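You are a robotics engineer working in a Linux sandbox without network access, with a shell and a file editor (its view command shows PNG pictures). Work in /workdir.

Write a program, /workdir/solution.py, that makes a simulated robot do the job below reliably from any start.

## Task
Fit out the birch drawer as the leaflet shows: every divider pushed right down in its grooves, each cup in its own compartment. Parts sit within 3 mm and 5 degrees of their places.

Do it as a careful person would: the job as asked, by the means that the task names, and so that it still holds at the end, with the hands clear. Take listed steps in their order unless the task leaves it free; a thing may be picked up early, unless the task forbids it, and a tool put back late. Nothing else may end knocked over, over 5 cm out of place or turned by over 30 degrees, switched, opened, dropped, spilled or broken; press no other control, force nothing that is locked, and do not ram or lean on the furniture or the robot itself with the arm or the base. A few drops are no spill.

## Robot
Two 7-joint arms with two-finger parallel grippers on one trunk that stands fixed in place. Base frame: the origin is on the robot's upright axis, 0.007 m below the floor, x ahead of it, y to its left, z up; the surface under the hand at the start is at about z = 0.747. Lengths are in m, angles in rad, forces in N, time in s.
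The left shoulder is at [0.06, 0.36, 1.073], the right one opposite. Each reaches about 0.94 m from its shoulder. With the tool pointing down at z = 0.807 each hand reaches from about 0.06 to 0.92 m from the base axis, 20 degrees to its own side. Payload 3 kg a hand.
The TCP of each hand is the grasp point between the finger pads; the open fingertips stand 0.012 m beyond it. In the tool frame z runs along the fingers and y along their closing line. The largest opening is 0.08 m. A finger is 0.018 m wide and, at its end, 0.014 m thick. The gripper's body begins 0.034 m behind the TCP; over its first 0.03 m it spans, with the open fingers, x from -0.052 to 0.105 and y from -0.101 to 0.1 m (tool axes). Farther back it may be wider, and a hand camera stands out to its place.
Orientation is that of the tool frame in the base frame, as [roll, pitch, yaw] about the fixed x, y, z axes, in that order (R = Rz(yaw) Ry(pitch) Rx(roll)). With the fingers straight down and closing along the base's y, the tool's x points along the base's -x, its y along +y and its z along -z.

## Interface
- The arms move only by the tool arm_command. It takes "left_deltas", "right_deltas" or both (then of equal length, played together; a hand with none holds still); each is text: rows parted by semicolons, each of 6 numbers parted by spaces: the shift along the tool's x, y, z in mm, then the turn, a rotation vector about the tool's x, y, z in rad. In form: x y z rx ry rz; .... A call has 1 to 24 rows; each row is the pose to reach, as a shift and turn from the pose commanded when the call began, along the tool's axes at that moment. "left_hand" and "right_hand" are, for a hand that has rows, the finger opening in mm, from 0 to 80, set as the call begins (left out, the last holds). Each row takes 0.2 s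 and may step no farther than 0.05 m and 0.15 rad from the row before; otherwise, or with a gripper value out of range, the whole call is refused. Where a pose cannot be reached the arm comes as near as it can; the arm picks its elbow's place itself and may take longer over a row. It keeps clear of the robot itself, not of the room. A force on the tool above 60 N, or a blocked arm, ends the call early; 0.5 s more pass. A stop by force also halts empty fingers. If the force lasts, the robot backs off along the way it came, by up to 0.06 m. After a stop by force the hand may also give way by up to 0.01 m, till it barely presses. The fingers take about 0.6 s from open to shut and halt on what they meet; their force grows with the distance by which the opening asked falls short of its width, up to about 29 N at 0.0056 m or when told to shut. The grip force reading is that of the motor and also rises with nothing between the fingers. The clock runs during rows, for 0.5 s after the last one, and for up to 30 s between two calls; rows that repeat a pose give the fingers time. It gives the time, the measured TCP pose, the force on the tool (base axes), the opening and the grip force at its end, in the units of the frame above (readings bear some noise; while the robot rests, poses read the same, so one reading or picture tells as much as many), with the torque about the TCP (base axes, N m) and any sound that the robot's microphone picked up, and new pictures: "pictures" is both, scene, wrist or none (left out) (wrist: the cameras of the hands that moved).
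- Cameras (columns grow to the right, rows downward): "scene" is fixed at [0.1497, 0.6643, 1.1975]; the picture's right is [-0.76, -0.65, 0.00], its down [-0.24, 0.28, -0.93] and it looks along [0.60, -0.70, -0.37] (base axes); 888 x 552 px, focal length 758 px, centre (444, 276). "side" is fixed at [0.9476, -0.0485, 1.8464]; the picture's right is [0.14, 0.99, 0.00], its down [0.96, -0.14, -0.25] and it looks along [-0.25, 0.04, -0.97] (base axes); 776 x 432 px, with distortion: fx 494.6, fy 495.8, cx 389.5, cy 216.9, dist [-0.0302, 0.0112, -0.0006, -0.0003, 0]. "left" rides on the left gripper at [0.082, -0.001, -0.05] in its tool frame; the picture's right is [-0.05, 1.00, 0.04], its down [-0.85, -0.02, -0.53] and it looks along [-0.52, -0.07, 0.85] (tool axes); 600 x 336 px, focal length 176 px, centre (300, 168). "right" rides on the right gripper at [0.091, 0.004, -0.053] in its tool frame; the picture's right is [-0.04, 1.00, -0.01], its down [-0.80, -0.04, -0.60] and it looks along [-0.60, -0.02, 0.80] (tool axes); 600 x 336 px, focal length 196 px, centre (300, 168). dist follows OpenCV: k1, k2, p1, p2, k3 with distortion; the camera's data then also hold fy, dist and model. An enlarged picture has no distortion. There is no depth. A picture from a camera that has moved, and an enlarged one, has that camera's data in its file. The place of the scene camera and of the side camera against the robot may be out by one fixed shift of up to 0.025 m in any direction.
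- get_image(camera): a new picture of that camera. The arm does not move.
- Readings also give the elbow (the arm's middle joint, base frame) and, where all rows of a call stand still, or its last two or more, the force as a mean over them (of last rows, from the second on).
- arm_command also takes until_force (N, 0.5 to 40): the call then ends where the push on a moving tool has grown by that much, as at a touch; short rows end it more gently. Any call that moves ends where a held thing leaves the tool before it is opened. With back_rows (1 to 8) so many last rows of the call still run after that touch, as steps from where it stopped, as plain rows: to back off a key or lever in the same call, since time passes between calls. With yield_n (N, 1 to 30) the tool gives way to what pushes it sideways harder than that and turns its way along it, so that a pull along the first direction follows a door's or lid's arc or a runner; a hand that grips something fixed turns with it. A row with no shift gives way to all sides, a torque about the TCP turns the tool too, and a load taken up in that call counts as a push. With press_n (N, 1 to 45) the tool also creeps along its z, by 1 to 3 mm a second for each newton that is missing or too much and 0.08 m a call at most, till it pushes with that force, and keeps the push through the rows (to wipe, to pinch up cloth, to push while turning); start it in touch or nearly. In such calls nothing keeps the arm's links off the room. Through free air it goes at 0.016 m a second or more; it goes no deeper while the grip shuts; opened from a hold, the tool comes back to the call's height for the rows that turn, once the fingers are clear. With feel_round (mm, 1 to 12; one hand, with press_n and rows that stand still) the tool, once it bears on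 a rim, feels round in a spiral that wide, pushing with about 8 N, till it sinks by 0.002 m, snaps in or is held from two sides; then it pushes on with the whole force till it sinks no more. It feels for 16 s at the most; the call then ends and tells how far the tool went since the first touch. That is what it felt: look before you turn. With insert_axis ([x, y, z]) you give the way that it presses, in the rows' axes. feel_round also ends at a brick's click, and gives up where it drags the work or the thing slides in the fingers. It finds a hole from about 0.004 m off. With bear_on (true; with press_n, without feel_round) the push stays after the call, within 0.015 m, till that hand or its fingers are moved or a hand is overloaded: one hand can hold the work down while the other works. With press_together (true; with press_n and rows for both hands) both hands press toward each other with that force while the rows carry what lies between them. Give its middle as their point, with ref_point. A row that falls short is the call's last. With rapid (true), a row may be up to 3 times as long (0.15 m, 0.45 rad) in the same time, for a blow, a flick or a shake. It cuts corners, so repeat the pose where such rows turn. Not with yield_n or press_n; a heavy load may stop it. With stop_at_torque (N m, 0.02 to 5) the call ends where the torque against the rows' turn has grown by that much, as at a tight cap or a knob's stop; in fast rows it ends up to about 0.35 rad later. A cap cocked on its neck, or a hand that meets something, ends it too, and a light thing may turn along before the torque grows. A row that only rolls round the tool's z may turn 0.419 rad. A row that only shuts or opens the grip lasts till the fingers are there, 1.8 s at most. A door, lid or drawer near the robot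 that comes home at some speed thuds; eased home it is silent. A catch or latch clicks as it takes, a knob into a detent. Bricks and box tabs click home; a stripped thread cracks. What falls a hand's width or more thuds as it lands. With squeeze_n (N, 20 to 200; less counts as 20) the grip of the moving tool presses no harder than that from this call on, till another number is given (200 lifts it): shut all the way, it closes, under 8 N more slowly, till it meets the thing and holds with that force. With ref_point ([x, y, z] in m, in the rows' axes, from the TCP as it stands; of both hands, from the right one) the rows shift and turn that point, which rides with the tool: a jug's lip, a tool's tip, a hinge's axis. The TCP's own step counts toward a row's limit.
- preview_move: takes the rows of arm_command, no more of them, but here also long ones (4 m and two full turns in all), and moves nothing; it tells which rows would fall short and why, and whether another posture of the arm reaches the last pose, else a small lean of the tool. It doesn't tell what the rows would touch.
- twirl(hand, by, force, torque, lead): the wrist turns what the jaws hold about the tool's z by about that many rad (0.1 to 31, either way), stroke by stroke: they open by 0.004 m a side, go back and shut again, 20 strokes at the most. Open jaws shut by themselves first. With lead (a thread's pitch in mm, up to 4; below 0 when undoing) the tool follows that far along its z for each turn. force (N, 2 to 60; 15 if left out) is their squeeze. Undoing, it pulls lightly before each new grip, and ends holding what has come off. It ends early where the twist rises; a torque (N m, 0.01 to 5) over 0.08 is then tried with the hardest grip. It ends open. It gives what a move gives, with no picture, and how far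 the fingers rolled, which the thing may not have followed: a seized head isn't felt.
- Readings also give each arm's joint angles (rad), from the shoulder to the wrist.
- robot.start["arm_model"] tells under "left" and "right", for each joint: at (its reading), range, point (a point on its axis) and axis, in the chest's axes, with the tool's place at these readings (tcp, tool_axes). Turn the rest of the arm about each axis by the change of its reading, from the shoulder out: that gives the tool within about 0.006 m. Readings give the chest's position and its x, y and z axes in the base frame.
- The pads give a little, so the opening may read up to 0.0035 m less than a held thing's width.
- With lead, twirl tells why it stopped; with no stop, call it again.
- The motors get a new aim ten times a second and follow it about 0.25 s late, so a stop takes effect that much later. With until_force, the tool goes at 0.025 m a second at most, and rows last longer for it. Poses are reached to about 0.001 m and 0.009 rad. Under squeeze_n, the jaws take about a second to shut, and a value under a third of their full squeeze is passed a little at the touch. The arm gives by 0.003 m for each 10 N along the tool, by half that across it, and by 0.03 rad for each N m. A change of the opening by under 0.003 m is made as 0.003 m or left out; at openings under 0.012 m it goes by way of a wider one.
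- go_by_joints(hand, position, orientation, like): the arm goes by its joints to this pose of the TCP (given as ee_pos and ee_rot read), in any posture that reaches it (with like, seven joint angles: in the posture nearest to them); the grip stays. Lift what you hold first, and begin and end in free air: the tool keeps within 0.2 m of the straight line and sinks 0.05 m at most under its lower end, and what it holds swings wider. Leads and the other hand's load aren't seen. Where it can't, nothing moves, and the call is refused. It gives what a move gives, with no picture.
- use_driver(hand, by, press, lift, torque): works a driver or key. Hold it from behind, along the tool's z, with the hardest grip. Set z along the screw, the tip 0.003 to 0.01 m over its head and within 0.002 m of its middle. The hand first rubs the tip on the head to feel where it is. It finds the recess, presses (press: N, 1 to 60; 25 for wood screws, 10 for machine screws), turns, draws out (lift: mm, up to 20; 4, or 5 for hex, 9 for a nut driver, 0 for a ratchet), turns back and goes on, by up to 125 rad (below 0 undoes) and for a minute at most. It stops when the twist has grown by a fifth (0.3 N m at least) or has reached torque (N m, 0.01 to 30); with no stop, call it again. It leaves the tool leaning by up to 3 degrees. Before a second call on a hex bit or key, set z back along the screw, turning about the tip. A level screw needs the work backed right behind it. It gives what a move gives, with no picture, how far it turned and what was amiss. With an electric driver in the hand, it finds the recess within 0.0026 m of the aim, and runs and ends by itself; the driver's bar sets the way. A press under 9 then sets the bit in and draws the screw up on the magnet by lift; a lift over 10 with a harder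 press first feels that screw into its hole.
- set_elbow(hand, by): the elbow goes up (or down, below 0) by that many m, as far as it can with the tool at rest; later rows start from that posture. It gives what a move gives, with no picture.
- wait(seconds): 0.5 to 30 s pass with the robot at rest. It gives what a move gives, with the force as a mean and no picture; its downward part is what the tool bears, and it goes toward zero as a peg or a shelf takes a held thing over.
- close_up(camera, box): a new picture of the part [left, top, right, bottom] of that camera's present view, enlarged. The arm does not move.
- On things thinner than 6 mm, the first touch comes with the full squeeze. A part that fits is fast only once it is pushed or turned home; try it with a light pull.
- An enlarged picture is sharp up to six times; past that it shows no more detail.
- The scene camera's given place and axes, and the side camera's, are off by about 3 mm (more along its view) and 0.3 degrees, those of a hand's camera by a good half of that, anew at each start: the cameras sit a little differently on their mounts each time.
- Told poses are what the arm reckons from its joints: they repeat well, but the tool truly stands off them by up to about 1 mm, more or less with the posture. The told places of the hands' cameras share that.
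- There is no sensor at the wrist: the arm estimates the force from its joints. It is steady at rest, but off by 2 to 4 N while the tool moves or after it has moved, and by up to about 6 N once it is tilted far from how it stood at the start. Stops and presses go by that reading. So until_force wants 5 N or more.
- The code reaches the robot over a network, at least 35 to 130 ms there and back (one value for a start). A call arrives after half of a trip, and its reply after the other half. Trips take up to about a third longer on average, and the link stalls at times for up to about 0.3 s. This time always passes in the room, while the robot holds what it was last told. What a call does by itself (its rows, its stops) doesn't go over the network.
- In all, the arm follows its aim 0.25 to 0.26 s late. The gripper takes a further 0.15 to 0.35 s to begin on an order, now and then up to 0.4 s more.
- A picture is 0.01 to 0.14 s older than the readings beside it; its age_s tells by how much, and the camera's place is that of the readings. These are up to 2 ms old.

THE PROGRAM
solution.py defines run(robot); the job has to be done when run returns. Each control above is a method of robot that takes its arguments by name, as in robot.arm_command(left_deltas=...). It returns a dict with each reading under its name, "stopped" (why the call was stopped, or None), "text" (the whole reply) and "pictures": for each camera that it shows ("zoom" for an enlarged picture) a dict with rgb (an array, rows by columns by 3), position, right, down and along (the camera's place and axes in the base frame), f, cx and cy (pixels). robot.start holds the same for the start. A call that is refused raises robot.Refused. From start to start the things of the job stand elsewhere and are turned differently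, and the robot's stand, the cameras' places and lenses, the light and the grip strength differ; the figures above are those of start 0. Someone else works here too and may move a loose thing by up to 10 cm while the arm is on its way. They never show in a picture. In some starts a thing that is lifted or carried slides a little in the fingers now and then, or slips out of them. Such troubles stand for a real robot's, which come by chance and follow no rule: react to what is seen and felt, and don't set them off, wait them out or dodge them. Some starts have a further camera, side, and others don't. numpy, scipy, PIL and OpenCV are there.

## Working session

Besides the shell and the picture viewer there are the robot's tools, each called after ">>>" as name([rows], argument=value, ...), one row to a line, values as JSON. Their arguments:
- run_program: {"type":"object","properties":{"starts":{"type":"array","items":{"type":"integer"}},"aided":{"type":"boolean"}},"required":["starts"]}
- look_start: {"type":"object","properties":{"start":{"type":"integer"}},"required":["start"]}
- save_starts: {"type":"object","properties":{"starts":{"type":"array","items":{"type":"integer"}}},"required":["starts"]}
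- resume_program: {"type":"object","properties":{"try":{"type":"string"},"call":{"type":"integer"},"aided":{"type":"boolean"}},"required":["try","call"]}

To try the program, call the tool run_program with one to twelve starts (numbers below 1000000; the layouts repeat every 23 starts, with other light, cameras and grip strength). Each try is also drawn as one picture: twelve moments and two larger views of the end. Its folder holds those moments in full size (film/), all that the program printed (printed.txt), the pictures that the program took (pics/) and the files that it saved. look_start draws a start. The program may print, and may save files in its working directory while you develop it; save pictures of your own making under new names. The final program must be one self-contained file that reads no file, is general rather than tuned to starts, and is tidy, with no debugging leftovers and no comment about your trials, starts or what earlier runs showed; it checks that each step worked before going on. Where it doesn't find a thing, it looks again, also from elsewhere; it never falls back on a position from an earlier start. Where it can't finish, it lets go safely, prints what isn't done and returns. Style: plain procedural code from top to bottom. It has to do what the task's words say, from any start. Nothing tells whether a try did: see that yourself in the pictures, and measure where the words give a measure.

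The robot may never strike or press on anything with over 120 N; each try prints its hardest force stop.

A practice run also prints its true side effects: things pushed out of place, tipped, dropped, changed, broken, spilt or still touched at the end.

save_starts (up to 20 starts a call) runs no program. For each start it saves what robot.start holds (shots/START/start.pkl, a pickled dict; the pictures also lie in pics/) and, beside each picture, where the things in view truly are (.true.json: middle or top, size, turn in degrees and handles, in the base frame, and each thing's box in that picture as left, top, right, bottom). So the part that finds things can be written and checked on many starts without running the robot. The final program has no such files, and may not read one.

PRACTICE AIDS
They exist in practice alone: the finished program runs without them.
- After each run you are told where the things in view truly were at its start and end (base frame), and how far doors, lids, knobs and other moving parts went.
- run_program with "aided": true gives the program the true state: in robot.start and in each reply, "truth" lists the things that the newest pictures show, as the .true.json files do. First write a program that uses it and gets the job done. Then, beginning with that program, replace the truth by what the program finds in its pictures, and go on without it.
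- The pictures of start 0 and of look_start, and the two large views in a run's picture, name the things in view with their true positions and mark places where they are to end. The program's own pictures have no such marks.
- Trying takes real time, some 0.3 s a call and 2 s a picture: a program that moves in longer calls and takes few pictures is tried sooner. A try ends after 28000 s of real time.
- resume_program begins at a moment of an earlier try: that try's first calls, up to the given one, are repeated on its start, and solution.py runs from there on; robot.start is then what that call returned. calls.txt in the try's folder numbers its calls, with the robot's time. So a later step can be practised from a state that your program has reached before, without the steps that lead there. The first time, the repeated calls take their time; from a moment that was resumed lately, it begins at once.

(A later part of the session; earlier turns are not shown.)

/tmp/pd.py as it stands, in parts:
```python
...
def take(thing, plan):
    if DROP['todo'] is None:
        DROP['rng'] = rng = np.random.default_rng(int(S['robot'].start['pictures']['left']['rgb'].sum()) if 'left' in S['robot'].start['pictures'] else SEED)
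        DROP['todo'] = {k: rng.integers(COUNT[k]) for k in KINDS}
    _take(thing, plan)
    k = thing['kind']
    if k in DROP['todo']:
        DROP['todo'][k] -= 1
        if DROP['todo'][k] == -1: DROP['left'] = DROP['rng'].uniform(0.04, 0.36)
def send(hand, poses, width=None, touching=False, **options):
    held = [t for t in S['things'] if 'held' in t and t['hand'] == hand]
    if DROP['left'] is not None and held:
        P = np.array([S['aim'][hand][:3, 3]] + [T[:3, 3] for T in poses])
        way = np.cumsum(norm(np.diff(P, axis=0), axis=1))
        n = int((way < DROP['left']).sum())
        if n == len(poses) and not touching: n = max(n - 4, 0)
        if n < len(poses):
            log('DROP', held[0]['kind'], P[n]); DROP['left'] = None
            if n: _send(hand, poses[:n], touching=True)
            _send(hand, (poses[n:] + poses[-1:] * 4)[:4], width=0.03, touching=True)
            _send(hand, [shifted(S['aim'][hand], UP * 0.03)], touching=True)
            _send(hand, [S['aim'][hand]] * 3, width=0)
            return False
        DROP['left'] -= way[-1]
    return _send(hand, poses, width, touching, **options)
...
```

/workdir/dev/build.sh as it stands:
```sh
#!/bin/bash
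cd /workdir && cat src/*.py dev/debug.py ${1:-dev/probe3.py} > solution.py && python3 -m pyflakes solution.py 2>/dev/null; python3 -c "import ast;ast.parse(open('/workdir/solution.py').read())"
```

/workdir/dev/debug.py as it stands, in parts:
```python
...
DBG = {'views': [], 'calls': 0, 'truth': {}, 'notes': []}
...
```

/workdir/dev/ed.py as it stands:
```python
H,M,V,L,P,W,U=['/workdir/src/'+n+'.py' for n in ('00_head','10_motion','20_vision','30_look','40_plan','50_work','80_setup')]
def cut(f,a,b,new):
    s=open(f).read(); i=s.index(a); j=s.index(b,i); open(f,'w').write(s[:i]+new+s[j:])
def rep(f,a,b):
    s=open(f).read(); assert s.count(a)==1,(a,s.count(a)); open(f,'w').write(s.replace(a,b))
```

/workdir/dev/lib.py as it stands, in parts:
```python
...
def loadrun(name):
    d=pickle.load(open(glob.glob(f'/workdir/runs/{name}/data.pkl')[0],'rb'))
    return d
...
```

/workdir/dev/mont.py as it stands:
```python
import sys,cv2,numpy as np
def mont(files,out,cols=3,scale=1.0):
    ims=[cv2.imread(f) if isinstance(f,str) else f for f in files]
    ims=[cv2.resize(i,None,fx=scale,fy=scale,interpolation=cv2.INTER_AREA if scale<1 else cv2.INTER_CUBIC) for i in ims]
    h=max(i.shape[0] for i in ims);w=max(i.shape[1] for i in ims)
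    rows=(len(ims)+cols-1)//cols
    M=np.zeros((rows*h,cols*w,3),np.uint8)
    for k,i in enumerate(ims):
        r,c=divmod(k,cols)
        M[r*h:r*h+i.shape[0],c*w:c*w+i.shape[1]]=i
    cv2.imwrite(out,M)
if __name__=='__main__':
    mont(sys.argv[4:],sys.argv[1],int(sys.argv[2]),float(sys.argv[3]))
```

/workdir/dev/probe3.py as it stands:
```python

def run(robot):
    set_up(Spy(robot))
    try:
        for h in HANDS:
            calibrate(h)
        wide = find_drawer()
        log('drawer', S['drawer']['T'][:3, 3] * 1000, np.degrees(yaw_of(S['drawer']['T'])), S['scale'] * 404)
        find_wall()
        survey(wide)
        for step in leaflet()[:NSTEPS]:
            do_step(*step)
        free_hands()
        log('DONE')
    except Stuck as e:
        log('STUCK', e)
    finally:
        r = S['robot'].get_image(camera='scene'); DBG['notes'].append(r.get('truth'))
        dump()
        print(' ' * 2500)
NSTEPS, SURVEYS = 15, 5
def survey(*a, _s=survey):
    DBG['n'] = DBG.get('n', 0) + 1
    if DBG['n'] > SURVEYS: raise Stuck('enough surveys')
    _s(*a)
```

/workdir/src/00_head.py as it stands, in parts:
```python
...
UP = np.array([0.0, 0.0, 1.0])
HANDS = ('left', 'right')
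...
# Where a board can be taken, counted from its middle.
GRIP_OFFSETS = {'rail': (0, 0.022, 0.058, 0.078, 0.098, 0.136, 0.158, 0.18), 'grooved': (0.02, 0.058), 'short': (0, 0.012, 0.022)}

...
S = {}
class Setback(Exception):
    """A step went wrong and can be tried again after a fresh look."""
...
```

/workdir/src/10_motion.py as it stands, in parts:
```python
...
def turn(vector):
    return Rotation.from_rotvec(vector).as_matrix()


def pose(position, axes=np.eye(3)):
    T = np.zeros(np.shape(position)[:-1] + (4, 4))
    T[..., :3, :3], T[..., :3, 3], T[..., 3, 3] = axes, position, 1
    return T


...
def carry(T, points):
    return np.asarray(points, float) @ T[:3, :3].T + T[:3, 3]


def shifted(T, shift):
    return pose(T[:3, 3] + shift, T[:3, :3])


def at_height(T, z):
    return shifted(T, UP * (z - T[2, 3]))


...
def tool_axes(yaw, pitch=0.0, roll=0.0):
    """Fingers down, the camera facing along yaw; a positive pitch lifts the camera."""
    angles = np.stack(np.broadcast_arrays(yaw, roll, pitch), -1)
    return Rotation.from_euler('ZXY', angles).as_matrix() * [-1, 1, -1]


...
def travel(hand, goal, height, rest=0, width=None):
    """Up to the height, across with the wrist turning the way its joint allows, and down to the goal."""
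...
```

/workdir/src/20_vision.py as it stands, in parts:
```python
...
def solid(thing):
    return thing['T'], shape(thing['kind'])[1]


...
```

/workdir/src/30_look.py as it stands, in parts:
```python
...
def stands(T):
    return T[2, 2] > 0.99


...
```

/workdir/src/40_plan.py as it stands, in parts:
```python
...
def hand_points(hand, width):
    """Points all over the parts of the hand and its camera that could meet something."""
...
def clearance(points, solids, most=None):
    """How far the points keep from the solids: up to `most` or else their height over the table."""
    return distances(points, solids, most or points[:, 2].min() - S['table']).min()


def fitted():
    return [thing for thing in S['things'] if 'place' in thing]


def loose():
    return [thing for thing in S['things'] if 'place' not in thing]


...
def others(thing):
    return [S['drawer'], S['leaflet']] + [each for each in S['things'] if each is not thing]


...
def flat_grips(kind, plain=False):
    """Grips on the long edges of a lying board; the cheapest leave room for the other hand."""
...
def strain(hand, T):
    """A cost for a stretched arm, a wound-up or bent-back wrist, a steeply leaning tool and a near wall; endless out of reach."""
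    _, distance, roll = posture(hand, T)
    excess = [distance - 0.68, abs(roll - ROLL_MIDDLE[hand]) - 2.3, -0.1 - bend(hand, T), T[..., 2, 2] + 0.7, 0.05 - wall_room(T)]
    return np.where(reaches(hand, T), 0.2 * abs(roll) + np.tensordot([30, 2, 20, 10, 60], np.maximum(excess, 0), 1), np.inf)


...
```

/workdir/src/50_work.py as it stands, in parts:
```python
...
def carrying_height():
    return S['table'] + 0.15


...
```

```bash
cd /workdir; cat > /tmp/t.py <<'E'
exec(open('/workdir/dev/lib.py').read())
print(tool_axes(0,0.7))
d=loadrun('048_start207'); S.update(d['state']); S['failed']=[]
fallen = [t for t in loose() if t['kind'] == 'short' and not stands(t['T'])]
t=fallen[3]
c,sp,cl,h=flat_grips('short'); st=t['T']@cl
ok=np.nonzero(st[:,2,2]<-0.99)[0]; ok=ok[np.argsort(-st[ok,2,3])][:12]
for i in ok:
    p=carry(st[i],hand_points('right',sp+0.014))
    print(c[i].round(1),carry(inv(S['drawer']['T']),st[i][:3,3])*1000,[(x['kind'],round(clearance(p,[solid(x)],0.01)*1000,1)) for x in others(t) if clearance(p,[solid(x)],0.01)<0.004],[strain(h,st[i]) for h in HANDS])
E
python3 /tmp/t.py
```

```text
[[-0.7648  0.     -0.6442]
 [-0.      1.     -0.    ]
 [ 0.6442  0.     -0.7648]]
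7.6 [21.2067  8.2127 59.8837] [('rail', np.float64(2.6)), ('grooved', np.float64(2.0)), ('grooved', np.float64(1.9))] [array(0.5564), array(0.4945)]
7.6 [21.2067  8.2127 59.8837] [('rail', np.float64(2.4)), ('grooved', np.float64(2.1)), ('grooved', np.float64(1.9))] [array(0.4757), array(0.5752)]
7.2 [22.2367  8.2492 59.8811] [('rail', np.float64(1.4)), ('grooved', np.float64(1.7)), ('grooved', np.float64(1.4))] [array(0.4805), array(0.5771)]
7.2 [22.2367  8.2492 59.8811] [('rail', np.float64(1.6)), ('grooved', np.float64(1.6)), ('grooved', np.float64(1.5))] [array(0.5589), array(0.4987)]
6.1 [23.2854  8.2863 59.8784] [('rail', np.float64(2.4)), ('grooved', np.float64(2.1)), ('grooved', np.float64(1.9))] [array(0.4961), array(0.5553)]
6.1 [23.2854  8.2863 59.8784] [('rail', np.float64(3.1)), ('grooved', np.float64(2.0)), ('grooved', np.float64(1.9))] [array(0.5365), array(0.5149)]
5.7 [24.3154  8.3228 59.8757] [('rail', np.float64(3.1)), ('grooved', np.float64(1.6)), ('grooved', np.float64(1.5))] [array(0.5396), array(0.5185)]
5.7 [24.3154  8.3228 59.8757] [('rail', np.float64(1.5)), ('grooved', np.float64(1.6)), ('grooved', np.float64(1.4))] [array(0.5004), array(0.5577)]
4.6 [25.3641  8.3599 59.873 ] [('rail', np.float64(2.5)), ('grooved', np.float64(2.0)), ('grooved', np.float64(1.9))] [array(0.5166), array(0.5353)]
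6.6 [26.2035  8.3896 59.8709] [('rail', np.float64(2.5)), ('grooved', np.float64(2.0)), ('grooved', np.float64(1.9))] [array(0.5571), array(0.4951)]
6.6 [26.2035  8.3896 59.8709] [('rail', np.float64(2.4)), ('grooved', np.float64(2.1)), ('grooved', np.float64(1.8)), ('short', np.float64(2.4))] [array(0.4764), array(0.5758)]
4.2 [26.3941  8.3964 59.8704] [('rail', np.float64(2.5)), ('grooved', np.float64(1.6)), ('grooved', np.float64(1.4))] [array(0.5203), array(0.5517)]
```

```bash
cd /workdir; cat > /tmp/e.py <<'E'
exec(open('/workdir/dev/ed.py').read())
rep(H,"'short': (0, 0.012, 0.022)}","'short': (0, 0.012, 0.022, 0.028)}")
E
python3 /tmp/e.py
sed -i 's/^    _take(thing, plan)$/    if not _take(thing, plan): return False/; s/^def send(hand, poses, width=None, touching=False, \*\*options):$/    return True\n&/' dev/drops.py
cat > dev/lanedrop.py <<'E'

_hover = hover
def hover(hand, thing, place):
    n = len(fitted()); done = DBG.setdefault('dropped', [])
    rng = DBG.setdefault('rng', np.random.default_rng(int(S['robot'].start['pictures']['left']['rgb'].sum())))
    if n not in DROPS or n in done: return _hover(hand, thing, place)
    done.append(n); h = hand
    goal = at_height(S['drawer']['T'] @ place @ inv(thing['held']), carrying_height()); start = at_height(S['aim'][h], carrying_height())
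    at = pose(np.r_[carry(S['drawer']['T'], [rng.uniform(-0.1, 0.1), rng.uniform(-0.17, 0.17), 0])[:2], carrying_height()], turn(UP * rng.normal(0, 0.4)) @ goal[:3, :3])
    way = (start - at)[:3, 3]; way /= norm(way)
    travel(h, shifted(at, way * 0.06), carrying_height())
    send(h, [shifted(at, way * s) for s in (0.04, 0.01, -0.02, -0.04)], width=0.03)
    raise Setback('DROPPED')
E
(cat dev/lanedrop.py dev/probe3.py; echo "DROPS, NSTEPS, SURVEYS = [5,6,7], 8, 9") > /tmp/pd.py; dev/build.sh /tmp/pd.py
```

```text
(no output)
```

>>> run_program(starts=[212,213,214,215,216,217], aided=true)

```text
start 212: the program ran to its end; ended at 1369 s after 719 calls; force stops 0; side effects: none; picture: runs/049_start212/film.png
truly, at the start (base frame, m): birch drawer middle [0.7, -0.107, 0.773], turned -95.0 degrees; long drawer rail middle [0.871, -0.131, 0.771], turned 88.0 degrees; grooved divider middle [0.792, 0.325, 0.771], turned 156.0 degrees; grooved divider middle [0.782, 0.284, 0.771], turned 156.0 degrees; grooved divider middle [0.764, 0.246, 0.771], turned 156.0 degrees; grooved divider middle [0.747, 0.207, 0.771], turned 156.0 degrees; short divider middle [0.578, -0.351, 0.771], turned -95.0 degrees; short divider middle [0.617, -0.355, 0.771], turned -95.0 degrees; short divider middle [0.657, -0.368, 0.771], turned -95.0 degrees; short divider middle [0.696, -0.362, 0.771], turned -95.0 degrees; short divider middle [0.735, -0.365, 0.771], turned -95.0 degrees; short divider middle [0.774, -0.369, 0.771], turned -95.0 degrees; short divider middle [0.813, -0.373, 0.771], turned -95.0 degrees; white organizer cup middle [0.568, -0.466, 0.773], turned -83.0 degrees; blue organizer cup middle [0.85, -0.571, 0.773], turned -155.0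 degrees; red organizer cup middle [0.741, -0.49, 0.773], turned -115.0 degrees
truly, at the end (base frame, m): birch drawer middle [0.701, -0.105, 0.773], turned -96.0 degrees; long drawer rail middle [0.745, -0.109, 0.771], turned 84.0 degrees; grooved divider middle [0.655, -0.21, 0.771], turned 175.0 degrees; grooved divider middle [0.662, -0.138, 0.771], turned 175.0 degrees; grooved divider middle [0.67, -0.065, 0.771], turned 175.0 degrees; grooved divider middle [0.677, 0.008, 0.771], turned 175.0 degrees; short divider middle [0.785, -0.076, 0.771], turned 174.0 degrees; short divider middle [0.777, -0.149, 0.771], turned -6.0 degrees; short divider middle [0.657, -0.368, 0.771], turned -95.0 degrees; short divider middle [0.696, -0.362, 0.771], turned -95.0 degrees; short divider middle [0.735, -0.365, 0.771], turned -95.0 degrees; short divider middle [0.774, -0.369, 0.771], turned -95.0 degrees; short divider middle [0.793, -0.004, 0.771], turned -6.0 degrees; white organizer cup middle [0.568, -0.466, 0.773], turned -83.0 degrees; blue organizer cup middle [0.85, -0.571, 0.773], turned -155.0 degrees; red organizer cup middle [0.741, -0.49, 0.773], turned -115.0 degrees

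start 213: the program ran to its end; ended at 1578 s after 825 calls; force stops 0; side effects: none; picture: runs/049_start213/film.png
truly, at the start (base frame, m): birch drawer middle [0.617, 0.023, 0.775], turned -87.0 degrees; long drawer rail middle [0.84, -0.038, 0.773], turned 100.0 degrees; grooved divider middle [0.718, 0.416, 0.773], turned 138.0 degrees; grooved divider middle [0.698, 0.373, 0.773], turned 139.0 degrees; grooved divider middle [0.657, 0.349, 0.773], turned 138.0 degrees; grooved divider middle [0.627, 0.315, 0.773], turned 138.0 degrees; short divider middle [0.532, -0.289, 0.773], turned -93.0 degrees; short divider middle [0.574, -0.291, 0.773], turned -93.0 degrees; short divider middle [0.616, -0.293, 0.773], turned -93.0 degrees; short divider middle [0.658, -0.295, 0.773], turned -93.0 degrees; short divider middle [0.7, -0.297, 0.773], turned -93.0 degrees; short divider middle [0.743, -0.299, 0.773], turned -93.0 degrees; short divider middle [0.785, -0.301, 0.773], turned -93.0 degrees; white organizer cup middle [0.752, -0.402, 0.775], turned -91.0 degrees; blue organizer cup middle [0.622, -0.419, 0.775], turned 13.0 degrees; red organizer cup middle [0.912, -0.404, 0.775], turned -82.0 degrees
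truly, at the end (base frame, m): birch drawer middle [0.618, 0.023, 0.775], turned -87.0 degrees; long drawer rail middle [0.665, 0.025, 0.773], turned 93.0 degrees; grooved divider middle [0.585, -0.097, 0.773], turned -177.0 degrees; grooved divider middle [0.582, -0.018, 0.773], turned -177.0 degrees; grooved divider middle [0.578, 0.06, 0.773], turned -177.0 degrees; grooved divider middle [0.572, 0.138, 0.773], turned -177.0 degrees; short divider middle [0.698, 0.145, 0.773], turned -176.0 degrees; short divider middle [0.589, -0.139, 0.755], turned -177.0 degrees; short divider middle [0.616, -0.293, 0.773], turned -93.0 degrees; short divider middle [0.658, -0.295, 0.773], turned -93.0 degrees; short divider middle [0.7, -0.297, 0.773], turned -93.0 degrees; short divider middle [0.742, -0.299, 0.773], turned -93.0 degrees; short divider middle [0.785, -0.301, 0.773], turned -93.0 degrees; white organizer cup middle [0.752, -0.402, 0.775], turned -91.0 degrees; blue organizer cup middle [0.622, -0.419, 0.775], turned 13.0 degrees; red organizer cup middle [0.912, -0.404, 0.775], turned -82.0 degrees

start 214: the program ran to its end; ended at 1427 s after 740 calls; force stops 0; side effects: none; picture: runs/049_start214/film.png
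truly, at the start (base frame, m): birch drawer middle [0.644, 0.011, 0.779], turned 100.0 degrees; long drawer rail middle [0.88, -0.02, 0.777], turned 84.0 degrees; grooved divider middle [0.738, 0.433, 0.777], turned 164.0 degrees; grooved divider middle [0.726, 0.392, 0.777], turned 164.0 degrees; grooved divider middle [0.714, 0.35, 0.777], turned 164.0 degrees; grooved divider middle [0.703, 0.308, 0.777], turned 164.0 degrees; short divider middle [0.606, -0.283, 0.777], turned -91.0 degrees; short divider middle [0.646, -0.284, 0.777], turned -91.0 degrees; short divider middle [0.687, -0.284, 0.777], turned -91.0 degrees; short divider middle [0.727, -0.285, 0.777], turned -91.0 degrees; short divider middle [0.767, -0.292, 0.777], turned -92.0 degrees; short divider middle [0.807, -0.286, 0.777], turned -91.0 degrees; short divider middle [0.848, -0.287, 0.777], turned -91.0 degrees; white organizer cup middle [0.783, -0.445, 0.779], turned -82.0 degrees; blue organizer cup middle [0.509, -0.278, 0.779], turned 130.0 degrees; red organizer cup middle [0.92, -0.357, 0.779], turned -57.0 degrees
truly, at the end (base frame, m): birch drawer middle [0.646, 0.012, 0.779], turned 100.0 degrees; long drawer rail middle [0.602, 0.005, 0.777], turned 100.0 degrees; grooved divider middle [0.663, 0.13, 0.777], turned -170.0 degrees; grooved divider middle [0.677, 0.056, 0.777], turned -170.0 degrees; grooved divider middle [0.69, -0.017, 0.777], turned -170.0 degrees; grooved divider middle [0.704, -0.091, 0.777], turned -170.0 degrees; short divider middle [0.585, -0.113, 0.777], turned 11.0 degrees; short divider middle [0.572, -0.039, 0.777], turned -169.0 degrees; short divider middle [0.558, 0.035, 0.777], turned 11.0 degrees; short divider middle [0.727, -0.285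, 0.777], turned -91.0 degrees; short divider middle [0.767, -0.292, 0.777], turned -92.0 degrees; short divider middle [0.807, -0.286, 0.777], turned -91.0 degrees; short divider middle [0.848, -0.287, 0.777], turned -91.0 degrees; white organizer cup middle [0.783, -0.445, 0.779], turned -82.0 degrees; blue organizer cup middle [0.509, -0.278, 0.779], turned 130.0 degrees; red organizer cup middle [0.92, -0.357, 0.779], turned -57.0 degrees

start 215: the program ran to its end; ended at 1521 s after 825 calls; force stops 0; side effects: none; picture: runs/049_start215/film.png
truly, at the start (base frame, m): birch drawer middle [0.666, -0.002, 0.774], turned -98.0 degrees; long drawer rail middle [0.887, -0.006, 0.772], turned 79.0 degrees; grooved divider middle [0.833, 0.423, 0.772], turned 163.0 degrees; grooved divider middle [0.819, 0.377, 0.772], turned 163.0 degrees; grooved divider middle [0.804, 0.331, 0.772], turned 163.0 degrees; grooved divider middle [0.79, 0.285, 0.772], turned 163.0 degrees; short divider middle [0.568, -0.271, 0.772], turned -99.0 degrees; short divider middle [0.612, -0.277, 0.772], turned -99.0 degrees; short divider middle [0.657, -0.284, 0.772], turned -99.0 degrees; short divider middle [0.699, -0.298, 0.772], turned -99.0 degrees; short divider middle [0.745, -0.297, 0.772], turned -99.0 degrees; short divider middle [0.788, -0.314, 0.772], turned -97.0 degrees; short divider middle [0.834, -0.314, 0.772], turned -97.0 degrees; white organizer cup middle [0.942, -0.386, 0.774], turned -118.0 degrees; blue organizer cup middle [0.732, -0.391, 0.774], turned -128.0 degrees; red organizer cup middle [0.567, -0.411, 0.774], turned 6.0 degrees
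truly, at the end (base frame, m): birch drawer middle [0.663, -0.001, 0.774], turned -98.0 degrees; long drawer rail middle [0.713, -0.008, 0.772], turned 82.0 degrees; grooved divider middle [0.606, -0.119, 0.772], turned 172.0 degrees; grooved divider middle [0.616, -0.037, 0.772], turned 172.0 degrees; grooved divider middle [0.628, 0.045, 0.772], turned 172.0 degrees; grooved divider middle [0.64, 0.128, 0.772], turned 172.0 degrees; short divider middle [0.771, 0.109, 0.772], turned -8.0 degrees; short divider middle [0.59, -0.169, 0.753], turned -6.0 degrees; short divider middle [0.657, -0.284, 0.772], turned -99.0 degrees; short divider middle [0.699, -0.298, 0.772], turned -99.0 degrees; short divider middle [0.745, -0.297, 0.772], turned -99.0 degrees; short divider middle [0.788, -0.314, 0.772], turned -97.0 degrees; short divider middle [0.834, -0.314, 0.772], turned -97.0 degrees; white organizer cup middle [0.942, -0.386, 0.774], turned -118.0 degrees; blue organizer cup middle [0.732, -0.391, 0.774], turned -128.0 degrees; red organizer cup middle [0.567, -0.411, 0.774], turned 6.0 degrees

start 216: the program ran to its end; ended at 1292 s after 701 calls; force stops 0; side effects: none; picture: runs/049_start216/film.png
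truly, at the start (base frame, m): birch drawer middle [0.666, -0.055, 0.777], turned -90.0 degrees; long drawer rail middle [0.878, -0.012, 0.775], turned 94.0 degrees; grooved divider middle [0.679, 0.34, 0.775], turned 142.0 degrees; grooved divider middle [0.65, 0.303, 0.775], turned 142.0 degrees; grooved divider middle [0.621, 0.267, 0.775], turned 142.0 degrees; grooved divider middle [0.592, 0.23, 0.775], turned 142.0 degrees; short divider middle [0.58, -0.34, 0.775], turned -90.0 degrees; short divider middle [0.624, -0.34, 0.775], turned -90.0 degrees; short divider middle [0.668, -0.339, 0.775], turned -90.0 degrees; short divider middle [0.711, -0.339, 0.775], turned -90.0 degrees; short divider middle [0.756, -0.347, 0.775], turned -90.0 degrees; short divider middle [0.798, -0.338, 0.775], turned -90.0 degrees; short divider middle [0.842, -0.338, 0.775], turned -90.0 degrees; white organizer cup middle [0.745, -0.435, 0.778], turned -93.0 degrees; blue organizer cup middle [0.637, -0.476, 0.778], turned -40.0 degrees; red organizer cup middle [0.955, -0.438, 0.778], turned -64.0 degrees
truly, at the end (base frame, m): birch drawer middle [0.664, -0.054, 0.777], turned -90.0 degrees; long drawer rail middle [0.713, -0.054, 0.775], turned 90.0 degrees; grooved divider middle [0.622, -0.175, 0.775], turned 180.0 degrees; grooved divider middle [0.623, -0.094, 0.775], turned 180.0 degrees; grooved divider middle [0.624, -0.013, 0.775], turned 180.0 degrees; grooved divider middle [0.624, 0.068, 0.775], turned 180.0 degrees; short divider middle [0.587, -0.059, 0.757], turned 180.0 degrees; short divider middle [0.624, -0.34, 0.775], turned -90.0 degrees; short divider middle [0.668, -0.339, 0.775], turned -90.0 degrees; short divider middle [0.711, -0.339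, 0.775], turned -90.0 degrees; short divider middle [0.756, -0.347, 0.775], turned -90.0 degrees; short divider middle [0.798, -0.338, 0.775], turned -90.0 degrees; short divider middle [0.842, -0.338, 0.775], turned -90.0 degrees; white organizer cup middle [0.745, -0.435, 0.778], turned -93.0 degrees; blue organizer cup middle [0.637, -0.476, 0.778], turned -40.0 degrees; red organizer cup middle [0.955, -0.438, 0.778], turned -64.0 degrees

start 217: the program ran to its end; ended at 1273 s after 698 calls; force stops 0; side effects: none; picture: runs/049_start217/film.png
truly, at the start (base frame, m): birch drawer middle [0.646, -0.02, 0.763], turned -95.0 degrees; long drawer rail middle [0.874, 0.018, 0.761], turned 95.0 degrees; grooved divider middle [0.713, 0.383, 0.761], turned 179.0 degrees; grooved divider middle [0.712, 0.338, 0.761], turned 179.0 degrees; grooved divider middle [0.711, 0.292, 0.761], turned 179.0 degrees; grooved divider middle [0.71, 0.247, 0.761], turned 179.0 degrees; short divider middle [0.44, -0.302, 0.761], turned -94.0 degrees; short divider middle [0.482, -0.305, 0.761], turned -94.0 degrees; short divider middle [0.524, -0.3, 0.761], turned -93.0 degrees; short divider middle [0.566, -0.31, 0.761], turned -94.0 degrees; short divider middle [0.608, -0.319, 0.761], turned -92.0 degrees; short divider middle [0.651, -0.316, 0.761], turned -94.0 degrees; short divider middle [0.693, -0.318, 0.761], turned -94.0 degrees; white organizer cup middle [0.785, -0.329, 0.764], turned -82.0 degrees; blue organizer cup middle [0.788, -0.404, 0.764], turned -5.0 degrees; red organizer cup middle [0.679, -0.471, 0.764], turned -61.0 degrees
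truly, at the end (base frame, m): birch drawer middle [0.645, -0.018, 0.763], turned -95.0 degrees; long drawer rail middle [0.692, -0.022, 0.761], turned 85.0 degrees; grooved divider middle [0.595, -0.131, 0.761], turned 174.0 degrees; grooved divider middle [0.603, -0.053, 0.761], turned 175.0 degrees; grooved divider middle [0.61, 0.025, 0.761], turned 175.0 degrees; grooved divider middle [0.618, 0.103, 0.761], turned 175.0 degrees; short divider middle [0.742, 0.092, 0.761], turned -5.0 degrees; short divider middle [0.735, 0.013, 0.761], turned 175.0 degrees; short divider middle [0.728, -0.065, 0.761], turned 175.0 degrees; short divider middle [0.566, -0.31, 0.761], turned -94.0 degrees; short divider middle [0.608, -0.319, 0.761], turned -92.0 degrees; short divider middle [0.651, -0.316, 0.761], turned -94.0 degrees; short divider middle [0.693, -0.318, 0.761], turned -94.0 degrees; white organizer cup middle [0.785, -0.329, 0.764], turned -82.0 degrees; blue organizer cup middle [0.788, -0.404, 0.764], turned -5.0 degrees; red organizer cup middle [0.679, -0.471, 0.764], turned -61.0 degrees
```

```bash
cd /workdir; cat > dev/ln.sh <<'E'
#!/bin/bash
for s in "$@"; do echo "== $s"; awk '/looking again/{f=1} f' /workdir/runs/$s/printed.txt | awk '!/found/ || $0 !~ / -?[0-9]+ 0 \[/' | grep -E "found|relay|drag|touch|  at |looking again|STUCK|DONE|shut 0\.0[3-9]|shut 0\.00[0-5]" | grep -v REPLY | sed 's/  */ /g; s/; looking again.//' | cut -c1-${W:-100}; done
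E
chmod +x dev/ln.sh; dev/ln.sh 049_start212 049_start213 049_start214 049_start217
```

```text
== 049_start212
back divider: DROPPED
[284] found short 0.30 [809.29 26.93 752.26] -91 90 [-22.29 0.07]
[284] short relay None
[284] drag right [-0.01 -0.13 0. ] 0.0 90 -0.2 0.08
[288] touch [-0.88 0.27 -4.95 -0.17 0.43 -0.94]
[290] dragged [-1.16 1.19 -4.72 -0.77 -1.72 0.85] [0.8, 1.3, 5.3]
[360] found short 0.41 [756.71 -90.62 753.6 ] 89 91 [19.29 0.62]
[360] short relay right cost 1.7 span 68 [ 0. 12.68 21.07] pitch -1.57 roll 0.00
[365] at [ 0.49 -0.27 0.18 -2.11 0.46 -4.04] [0.2, 0.5, 1.6]
[366] shut 0.0675 37.6
[372] short relay right cost 0.1 span 42 [20.61 11.51 21.07] pitch 0.70 roll 0.00
[376] at [ 0.13 0.06 -0.07 -4.45 2. 4.79] [2.9, 1.1, 0.8]
[377] shut 0.0412 38.1
back divider: DROPPED
[505] found short 0.32 [ 649.38 -106.18 773.39] 107 89 [19.62 6.18]
[505] short relay right cost 0.6 span 42 [11.24 11.51 21.07] pitch 0.70 roll 0.00
[510] at [ 0.07 0.47 0.52 -3.43 -0.58 3.37] [2.0, 0.5, 0.7]
[511] shut 0.0412 38.1
back divider: DROPPED
[639] found short 0.21 [697.53 -34.24 747.3 ] -17 3 [-1.53 -2.76]
[639] short relay left cost 2.7 span 9 [-11.24 0. 41.15] pitch -0.00 roll 0.00
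back divider: the hand met something
[673] found short 0.27 [698.23 -34.41 748.08] -17 3 [-1.23 -2.59]
[673] short relay left cost 3.5 span 9 [-26.23 0. 41.15] pitch -0.00 roll 0.00
[718] DONE
== 049_start213
grooved divider: the part did not come up
back divider: DROPPED
[315] found short 0.37 [ 585.95 -138.35 787.39] 116 90 [-18.95 -9.65]
[315] short relay left cost 2.0 span 45 [22.12 10.22 22.63] pitch 1.20 roll 0.00
[319] at [-0.23 0.21 0.09 -0.35 0.76 -2.01] [0.1, 2.6, -0.1]
[320] shut 0.0445 42.8
back divider: there is no room to put the part down
[391] found short 0.36 [ 585.73 -138.45 787.41] 104 90 [-18.73 -9.55]
[391] short relay left cost 2.0 span 45 [22.12 10.22 22.63] pitch 1.20 roll 0.00
[395] at [ 0.43 -0.23 -0.39 -1.34 -2.61 -4.3 ] [0.2, 2.3, -0.6]
[396] shut 0.0445 42.8
back divider: there is no room to put the part down
[468] found short 0.37 [ 586.23 -138.75 787.37] -92 90 [-19.23 -9.25]
[468] short relay right cost 4.2 span 45 [-28.16 4.01 22.63] pitch 1.00 roll 0.10
[473] at [-0.09 -0.18 -0.18 0.74 -1.13 3. ] [0.0, -2.8, -0.6]
[474] shut 0.0445 42.5
back divider: DROPPED
[596] found short 0.27 [ 562.03 -126.19 755.8 ] 3 70 [ 0.97 -19.81]
[596] short relay None
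[596] drag right [0.03 0.02 0. ] 0.0 90 0.0 0.0
[600] touch [-0.04 -0.45 3.11 0.59 0. 4.26]
[602] dragged [-0.33 -0.41 5.51 -1.59 -0. 4.26] [0.6, -2.3, -0.4]
[670] found short 0.29 [ 561.57 -125.54 754.98] 4 79 [ 1.43 -20.46]
[670] short relay None
[670] drag right [0.03 0.01 0. ] 0.0 90 0.0 0.0
[674] touch [-0.27 -0.3 2.72 0.59 2. 1.43]
[676] dragged [ 0.35 -0.83 3.02 -1.6 2. 3.43] [-0.5, -2.2, 4.2]
[745] found short 0.40 [ 592.29 -160.78 753.72] -177 88 [-0.29 23.78]
[745] short relay None
[745] drag left [0.05 0.02 0. ] 0.08 90 0.0 -0.04
[748] touch [-0.75 -0.32 -3.84 -1.41 0. 0.05]
[750] dragged [ 0.3 -1.1 -3.71 -0.41 0.04 1.05] [-4.1, 1.0, 5.2]
[818] found short 0.27 [ 631.92 -145.94 755.06] -177 77 [ 0.08 21.94]
[818] short relay None
[818] drag left [-0.04 -0.01 0. ] 0.0 90 0.0 0.0
[821] touch [ 0.57 -0.96 2.64 0.41 -1. -1.69]
[823] dragged [-0.81 0.39 2.54 -1.59 -1. -1.69] [1.5, 2.5, 5.4]
[824] STUCK enough surveys
== 049_start214
back divider: DROPPED
[283] found short 0.42 [678.29 -86.85 759.71] -168 89 [-4.29 20.85]
[283] short relay None
[283] drag left [0.02 0.01 0. ] 0.0 90 0.0 0.0
[286] touch [-0.3 0.08 -1.12 -1.59 3. -1.41]
[288] dragged [-0.23 -0.3 -0.92 -0.59 -0. 0.59] [-2.0, -2.0, 4.8]
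[355] found short 0.45 [694.34 -80.11 758.21] -168 89 [-5.34 21.11]
[355] short relay None
[355] drag right [0. 0.01 0. ] 0.0 180 0.0 0.0
[358] touch [-0.07 0.48 -2.67 1.59 -0. -3.87]
[360] dragged [-0.58 -0.9 -2.87 -4.6 1.99 5.14] [0.2, -0.8, 3.1]
[427] found short 0.45 [687.88 -33.88 759.39] 11 91 [ 4.12 -21.12]
[427] short relay left cost 6.6 span 70 [-0.21 15.29 21.59] pitch -1.57 roll 0.06
[431] at [-0.02 -0.32 -0.29 0.83 -2.57 -0.93] [-1.5, -0.5, 0.7]
[432] shut 0.0689 65.9
[439] short relay left cost 0.1 span 43 [-21.11 11.63 21.59] pitch 0.70 roll 0.00
[443] at [ 0.14 -0.49 0.11 0.51 2.01 -6.04] [-2.0, 0.3, -0.8]
[444] shut 0.042 65.7
back divider: DROPPED
[564] found short 0.38 [543.47 90.19 778.72] 145 77 [ 8.53 18.81]
[564] short relay left cost 0.0 span 43 [-21.11 11.63 21.59] pitch 0.70 roll 0.00
[567] at [ 0.52 -0.89 -0.6 -0.53 -1.35 5.91] [-0.9, -0.9, 0.2]
[568] shut 0.042 65.4
back divider: DROPPED
[689] found short 0.32 [598.37 -9.16 790.15] -71 90 [-21.37 -3.84]
[689] short relay left cost 5.4 span 10 [-26.87 0. 33.18] pitch 0.80 roll 0.00
[739] DONE
== 049_start217
grooved divider: the arm could not go on
[182] found grooved 0.34 [704.4 249.05 738.82] -1 14 [ 5.6 -2.05]
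[182] found short 0.30 [ 524.82 -299.85 738.29] -93 1 [-0.82 -0.15]
[182] grooved relay left cost 3.1 span 10 [-20.16 0. 44.36] pitch -0.00 roll 0.00
back divider: DROPPED
[372] found short 0.23 [ 524.74 -299.85 738.28] -93 1 [-0.74 -0.15]
[409] found short 0.24 [745.35 55.69 738.3 ] -64 1 [-0.35 -0.69]
[409] short relay left cost 4.1 span 10 [-22.17 0. 44.36] pitch -0.20 roll 0.00
back divider: DROPPED
[490] found short 0.28 [ 524.68 -300.01 738.27] -93 1 [-0.68 0.01]
[527] found short 0.29 [749.58 25.3 775.14] -35 90 [-22.58 1.7 ]
[527] short relay right cost 7.2 span 10 [12.1 0. 35.36] pitch 0.80 roll 0.20
back divider: DROPPED
[654] short relay right cost 1.5 span 10 [12.1 0. 40.36] pitch -0.00 roll 0.00
[697] DONE
```

```bash
cd /workdir; dev/ln.sh 049_start215 049_start216; grep -h "\] drawer" runs/049*/printed.txt
```

```text
== 049_start215
back divider: DROPPED
[296] found short 0.35 [587.56 -47.37 747.9 ] 172 1 [ 0.44 -0.63]
[296] short relay None
[296] drag left [ 0.01 -0.01 0. ] 0.0 180 0.0 0.0
[299] touch [ -0.49 -0.72 -20.74 -3.59 0. -0.13]
[301] dragged [ 0.3 0.39 -20.84 -3.59 -2. -0.14] [-1.7, 0.0, 2.9]
[367] short relay left cost 0.2 span 78 [ 0. 1.91 41.46] pitch 0.03 roll 0.00
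[371] at [-0.29 -0.36 -0.04 1.23 1.13 3.09] [0.1, -1.2, -0.3]
[372] shut 0.0777 65.4
back divider: DROPPED
[486] found short 0.40 [ 588.12 -193.26 750.67] 175 88 [ 1.88 24.26]
[486] short relay None
[486] short relay None
back divider: there is no way to get it out of the drawer
[553] found short 0.40 [ 588.2 -192.97 750.69] 174 88 [ 1.8 23.97]
[553] short relay None
[553] short relay None
back divider: there is no way to get it out of the drawer
[620] found short 0.40 [ 592.16 -145.53 752.93] -6 91 [ -2.16 -23.47]
[620] short relay None
[620] short relay None
back divider: there is no way to get it out of the drawer
[688] found short 0.39 [ 588.07 -193.09 751.36] 174 88 [ 1.93 24.09]
[688] short relay None
[688] short relay None
back divider: there is no way to get it out of the drawer
[755] found short 0.40 [ 587.91 -193.08 750.97] 174 88 [ 2.09 24.08]
[755] short relay None
[755] short relay None
back divider: there is no way to get it out of the drawer
[822] found short 0.39 [ 587.76 -193.05 751. ] 174 89 [ 2.24 24.05]
[822] short relay None
[822] short relay None
back divider: there is no way to get it out of the drawer
[824] STUCK enough surveys
== 049_start216
back divider: DROPPED
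[279] found short 0.41 [586.34 -81.43 756.8 ] 180 92 [ 0.66 22.43]
[279] short relay None
[279] short relay None
back divider: there is no way to get it out of the drawer
[349] found short 0.42 [586.27 -81.49 755.98] 180 91 [ 0.73 22.49]
[349] short relay None
[349] short relay None
back divider: there is no way to get it out of the drawer
[419] found short 0.41 [586.16 -81.7 755.85] 179 89 [ 0.84 22.7 ]
[419] short relay None
[419] short relay None
back divider: there is no way to get it out of the drawer
[489] found short 0.40 [586.84 -34.75 754.46] -0 87 [ 0.16 -24.25]
[489] short relay None
[489] short relay None
back divider: there is no way to get it out of the drawer
[559] found short 0.41 [586.19 -81.44 756.53] 180 91 [ 0.81 22.44]
[559] short relay None
[559] short relay None
back divider: there is no way to get it out of the drawer
[630] found short 0.41 [586.31 -81.48 756.68] 179 92 [ 0.69 22.48]
[630] short relay None
[630] short relay None
back divider: there is no way to get it out of the drawer
[700] found short 0.40 [586.52 -81.23 756.68] 179 92 [ 0.48 22.23]
[700] short relay None
[700] short relay None
[700] STUCK the back divider could not be fitted
[9] drawer [ 701.24 -105.53  743.96] -5.168264428876771 378.40900648389385
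[9] drawer [617.93  22.98 744.59] 3.3125829139476464 406.2462417240162
[9] drawer [644.05  11.17 749.26] -169.5338910903313 387.6453817389869
[9] drawer [665.06  -3.38 741.59] -8.187384553243861 430.28261760456377
[9] drawer [666.6  -55.04 745.36] -0.25901544703995644 420.3919234722639
[9] drawer [646.69 -19.97 732.01] -5.4658560153589955 407.2090037775592
```

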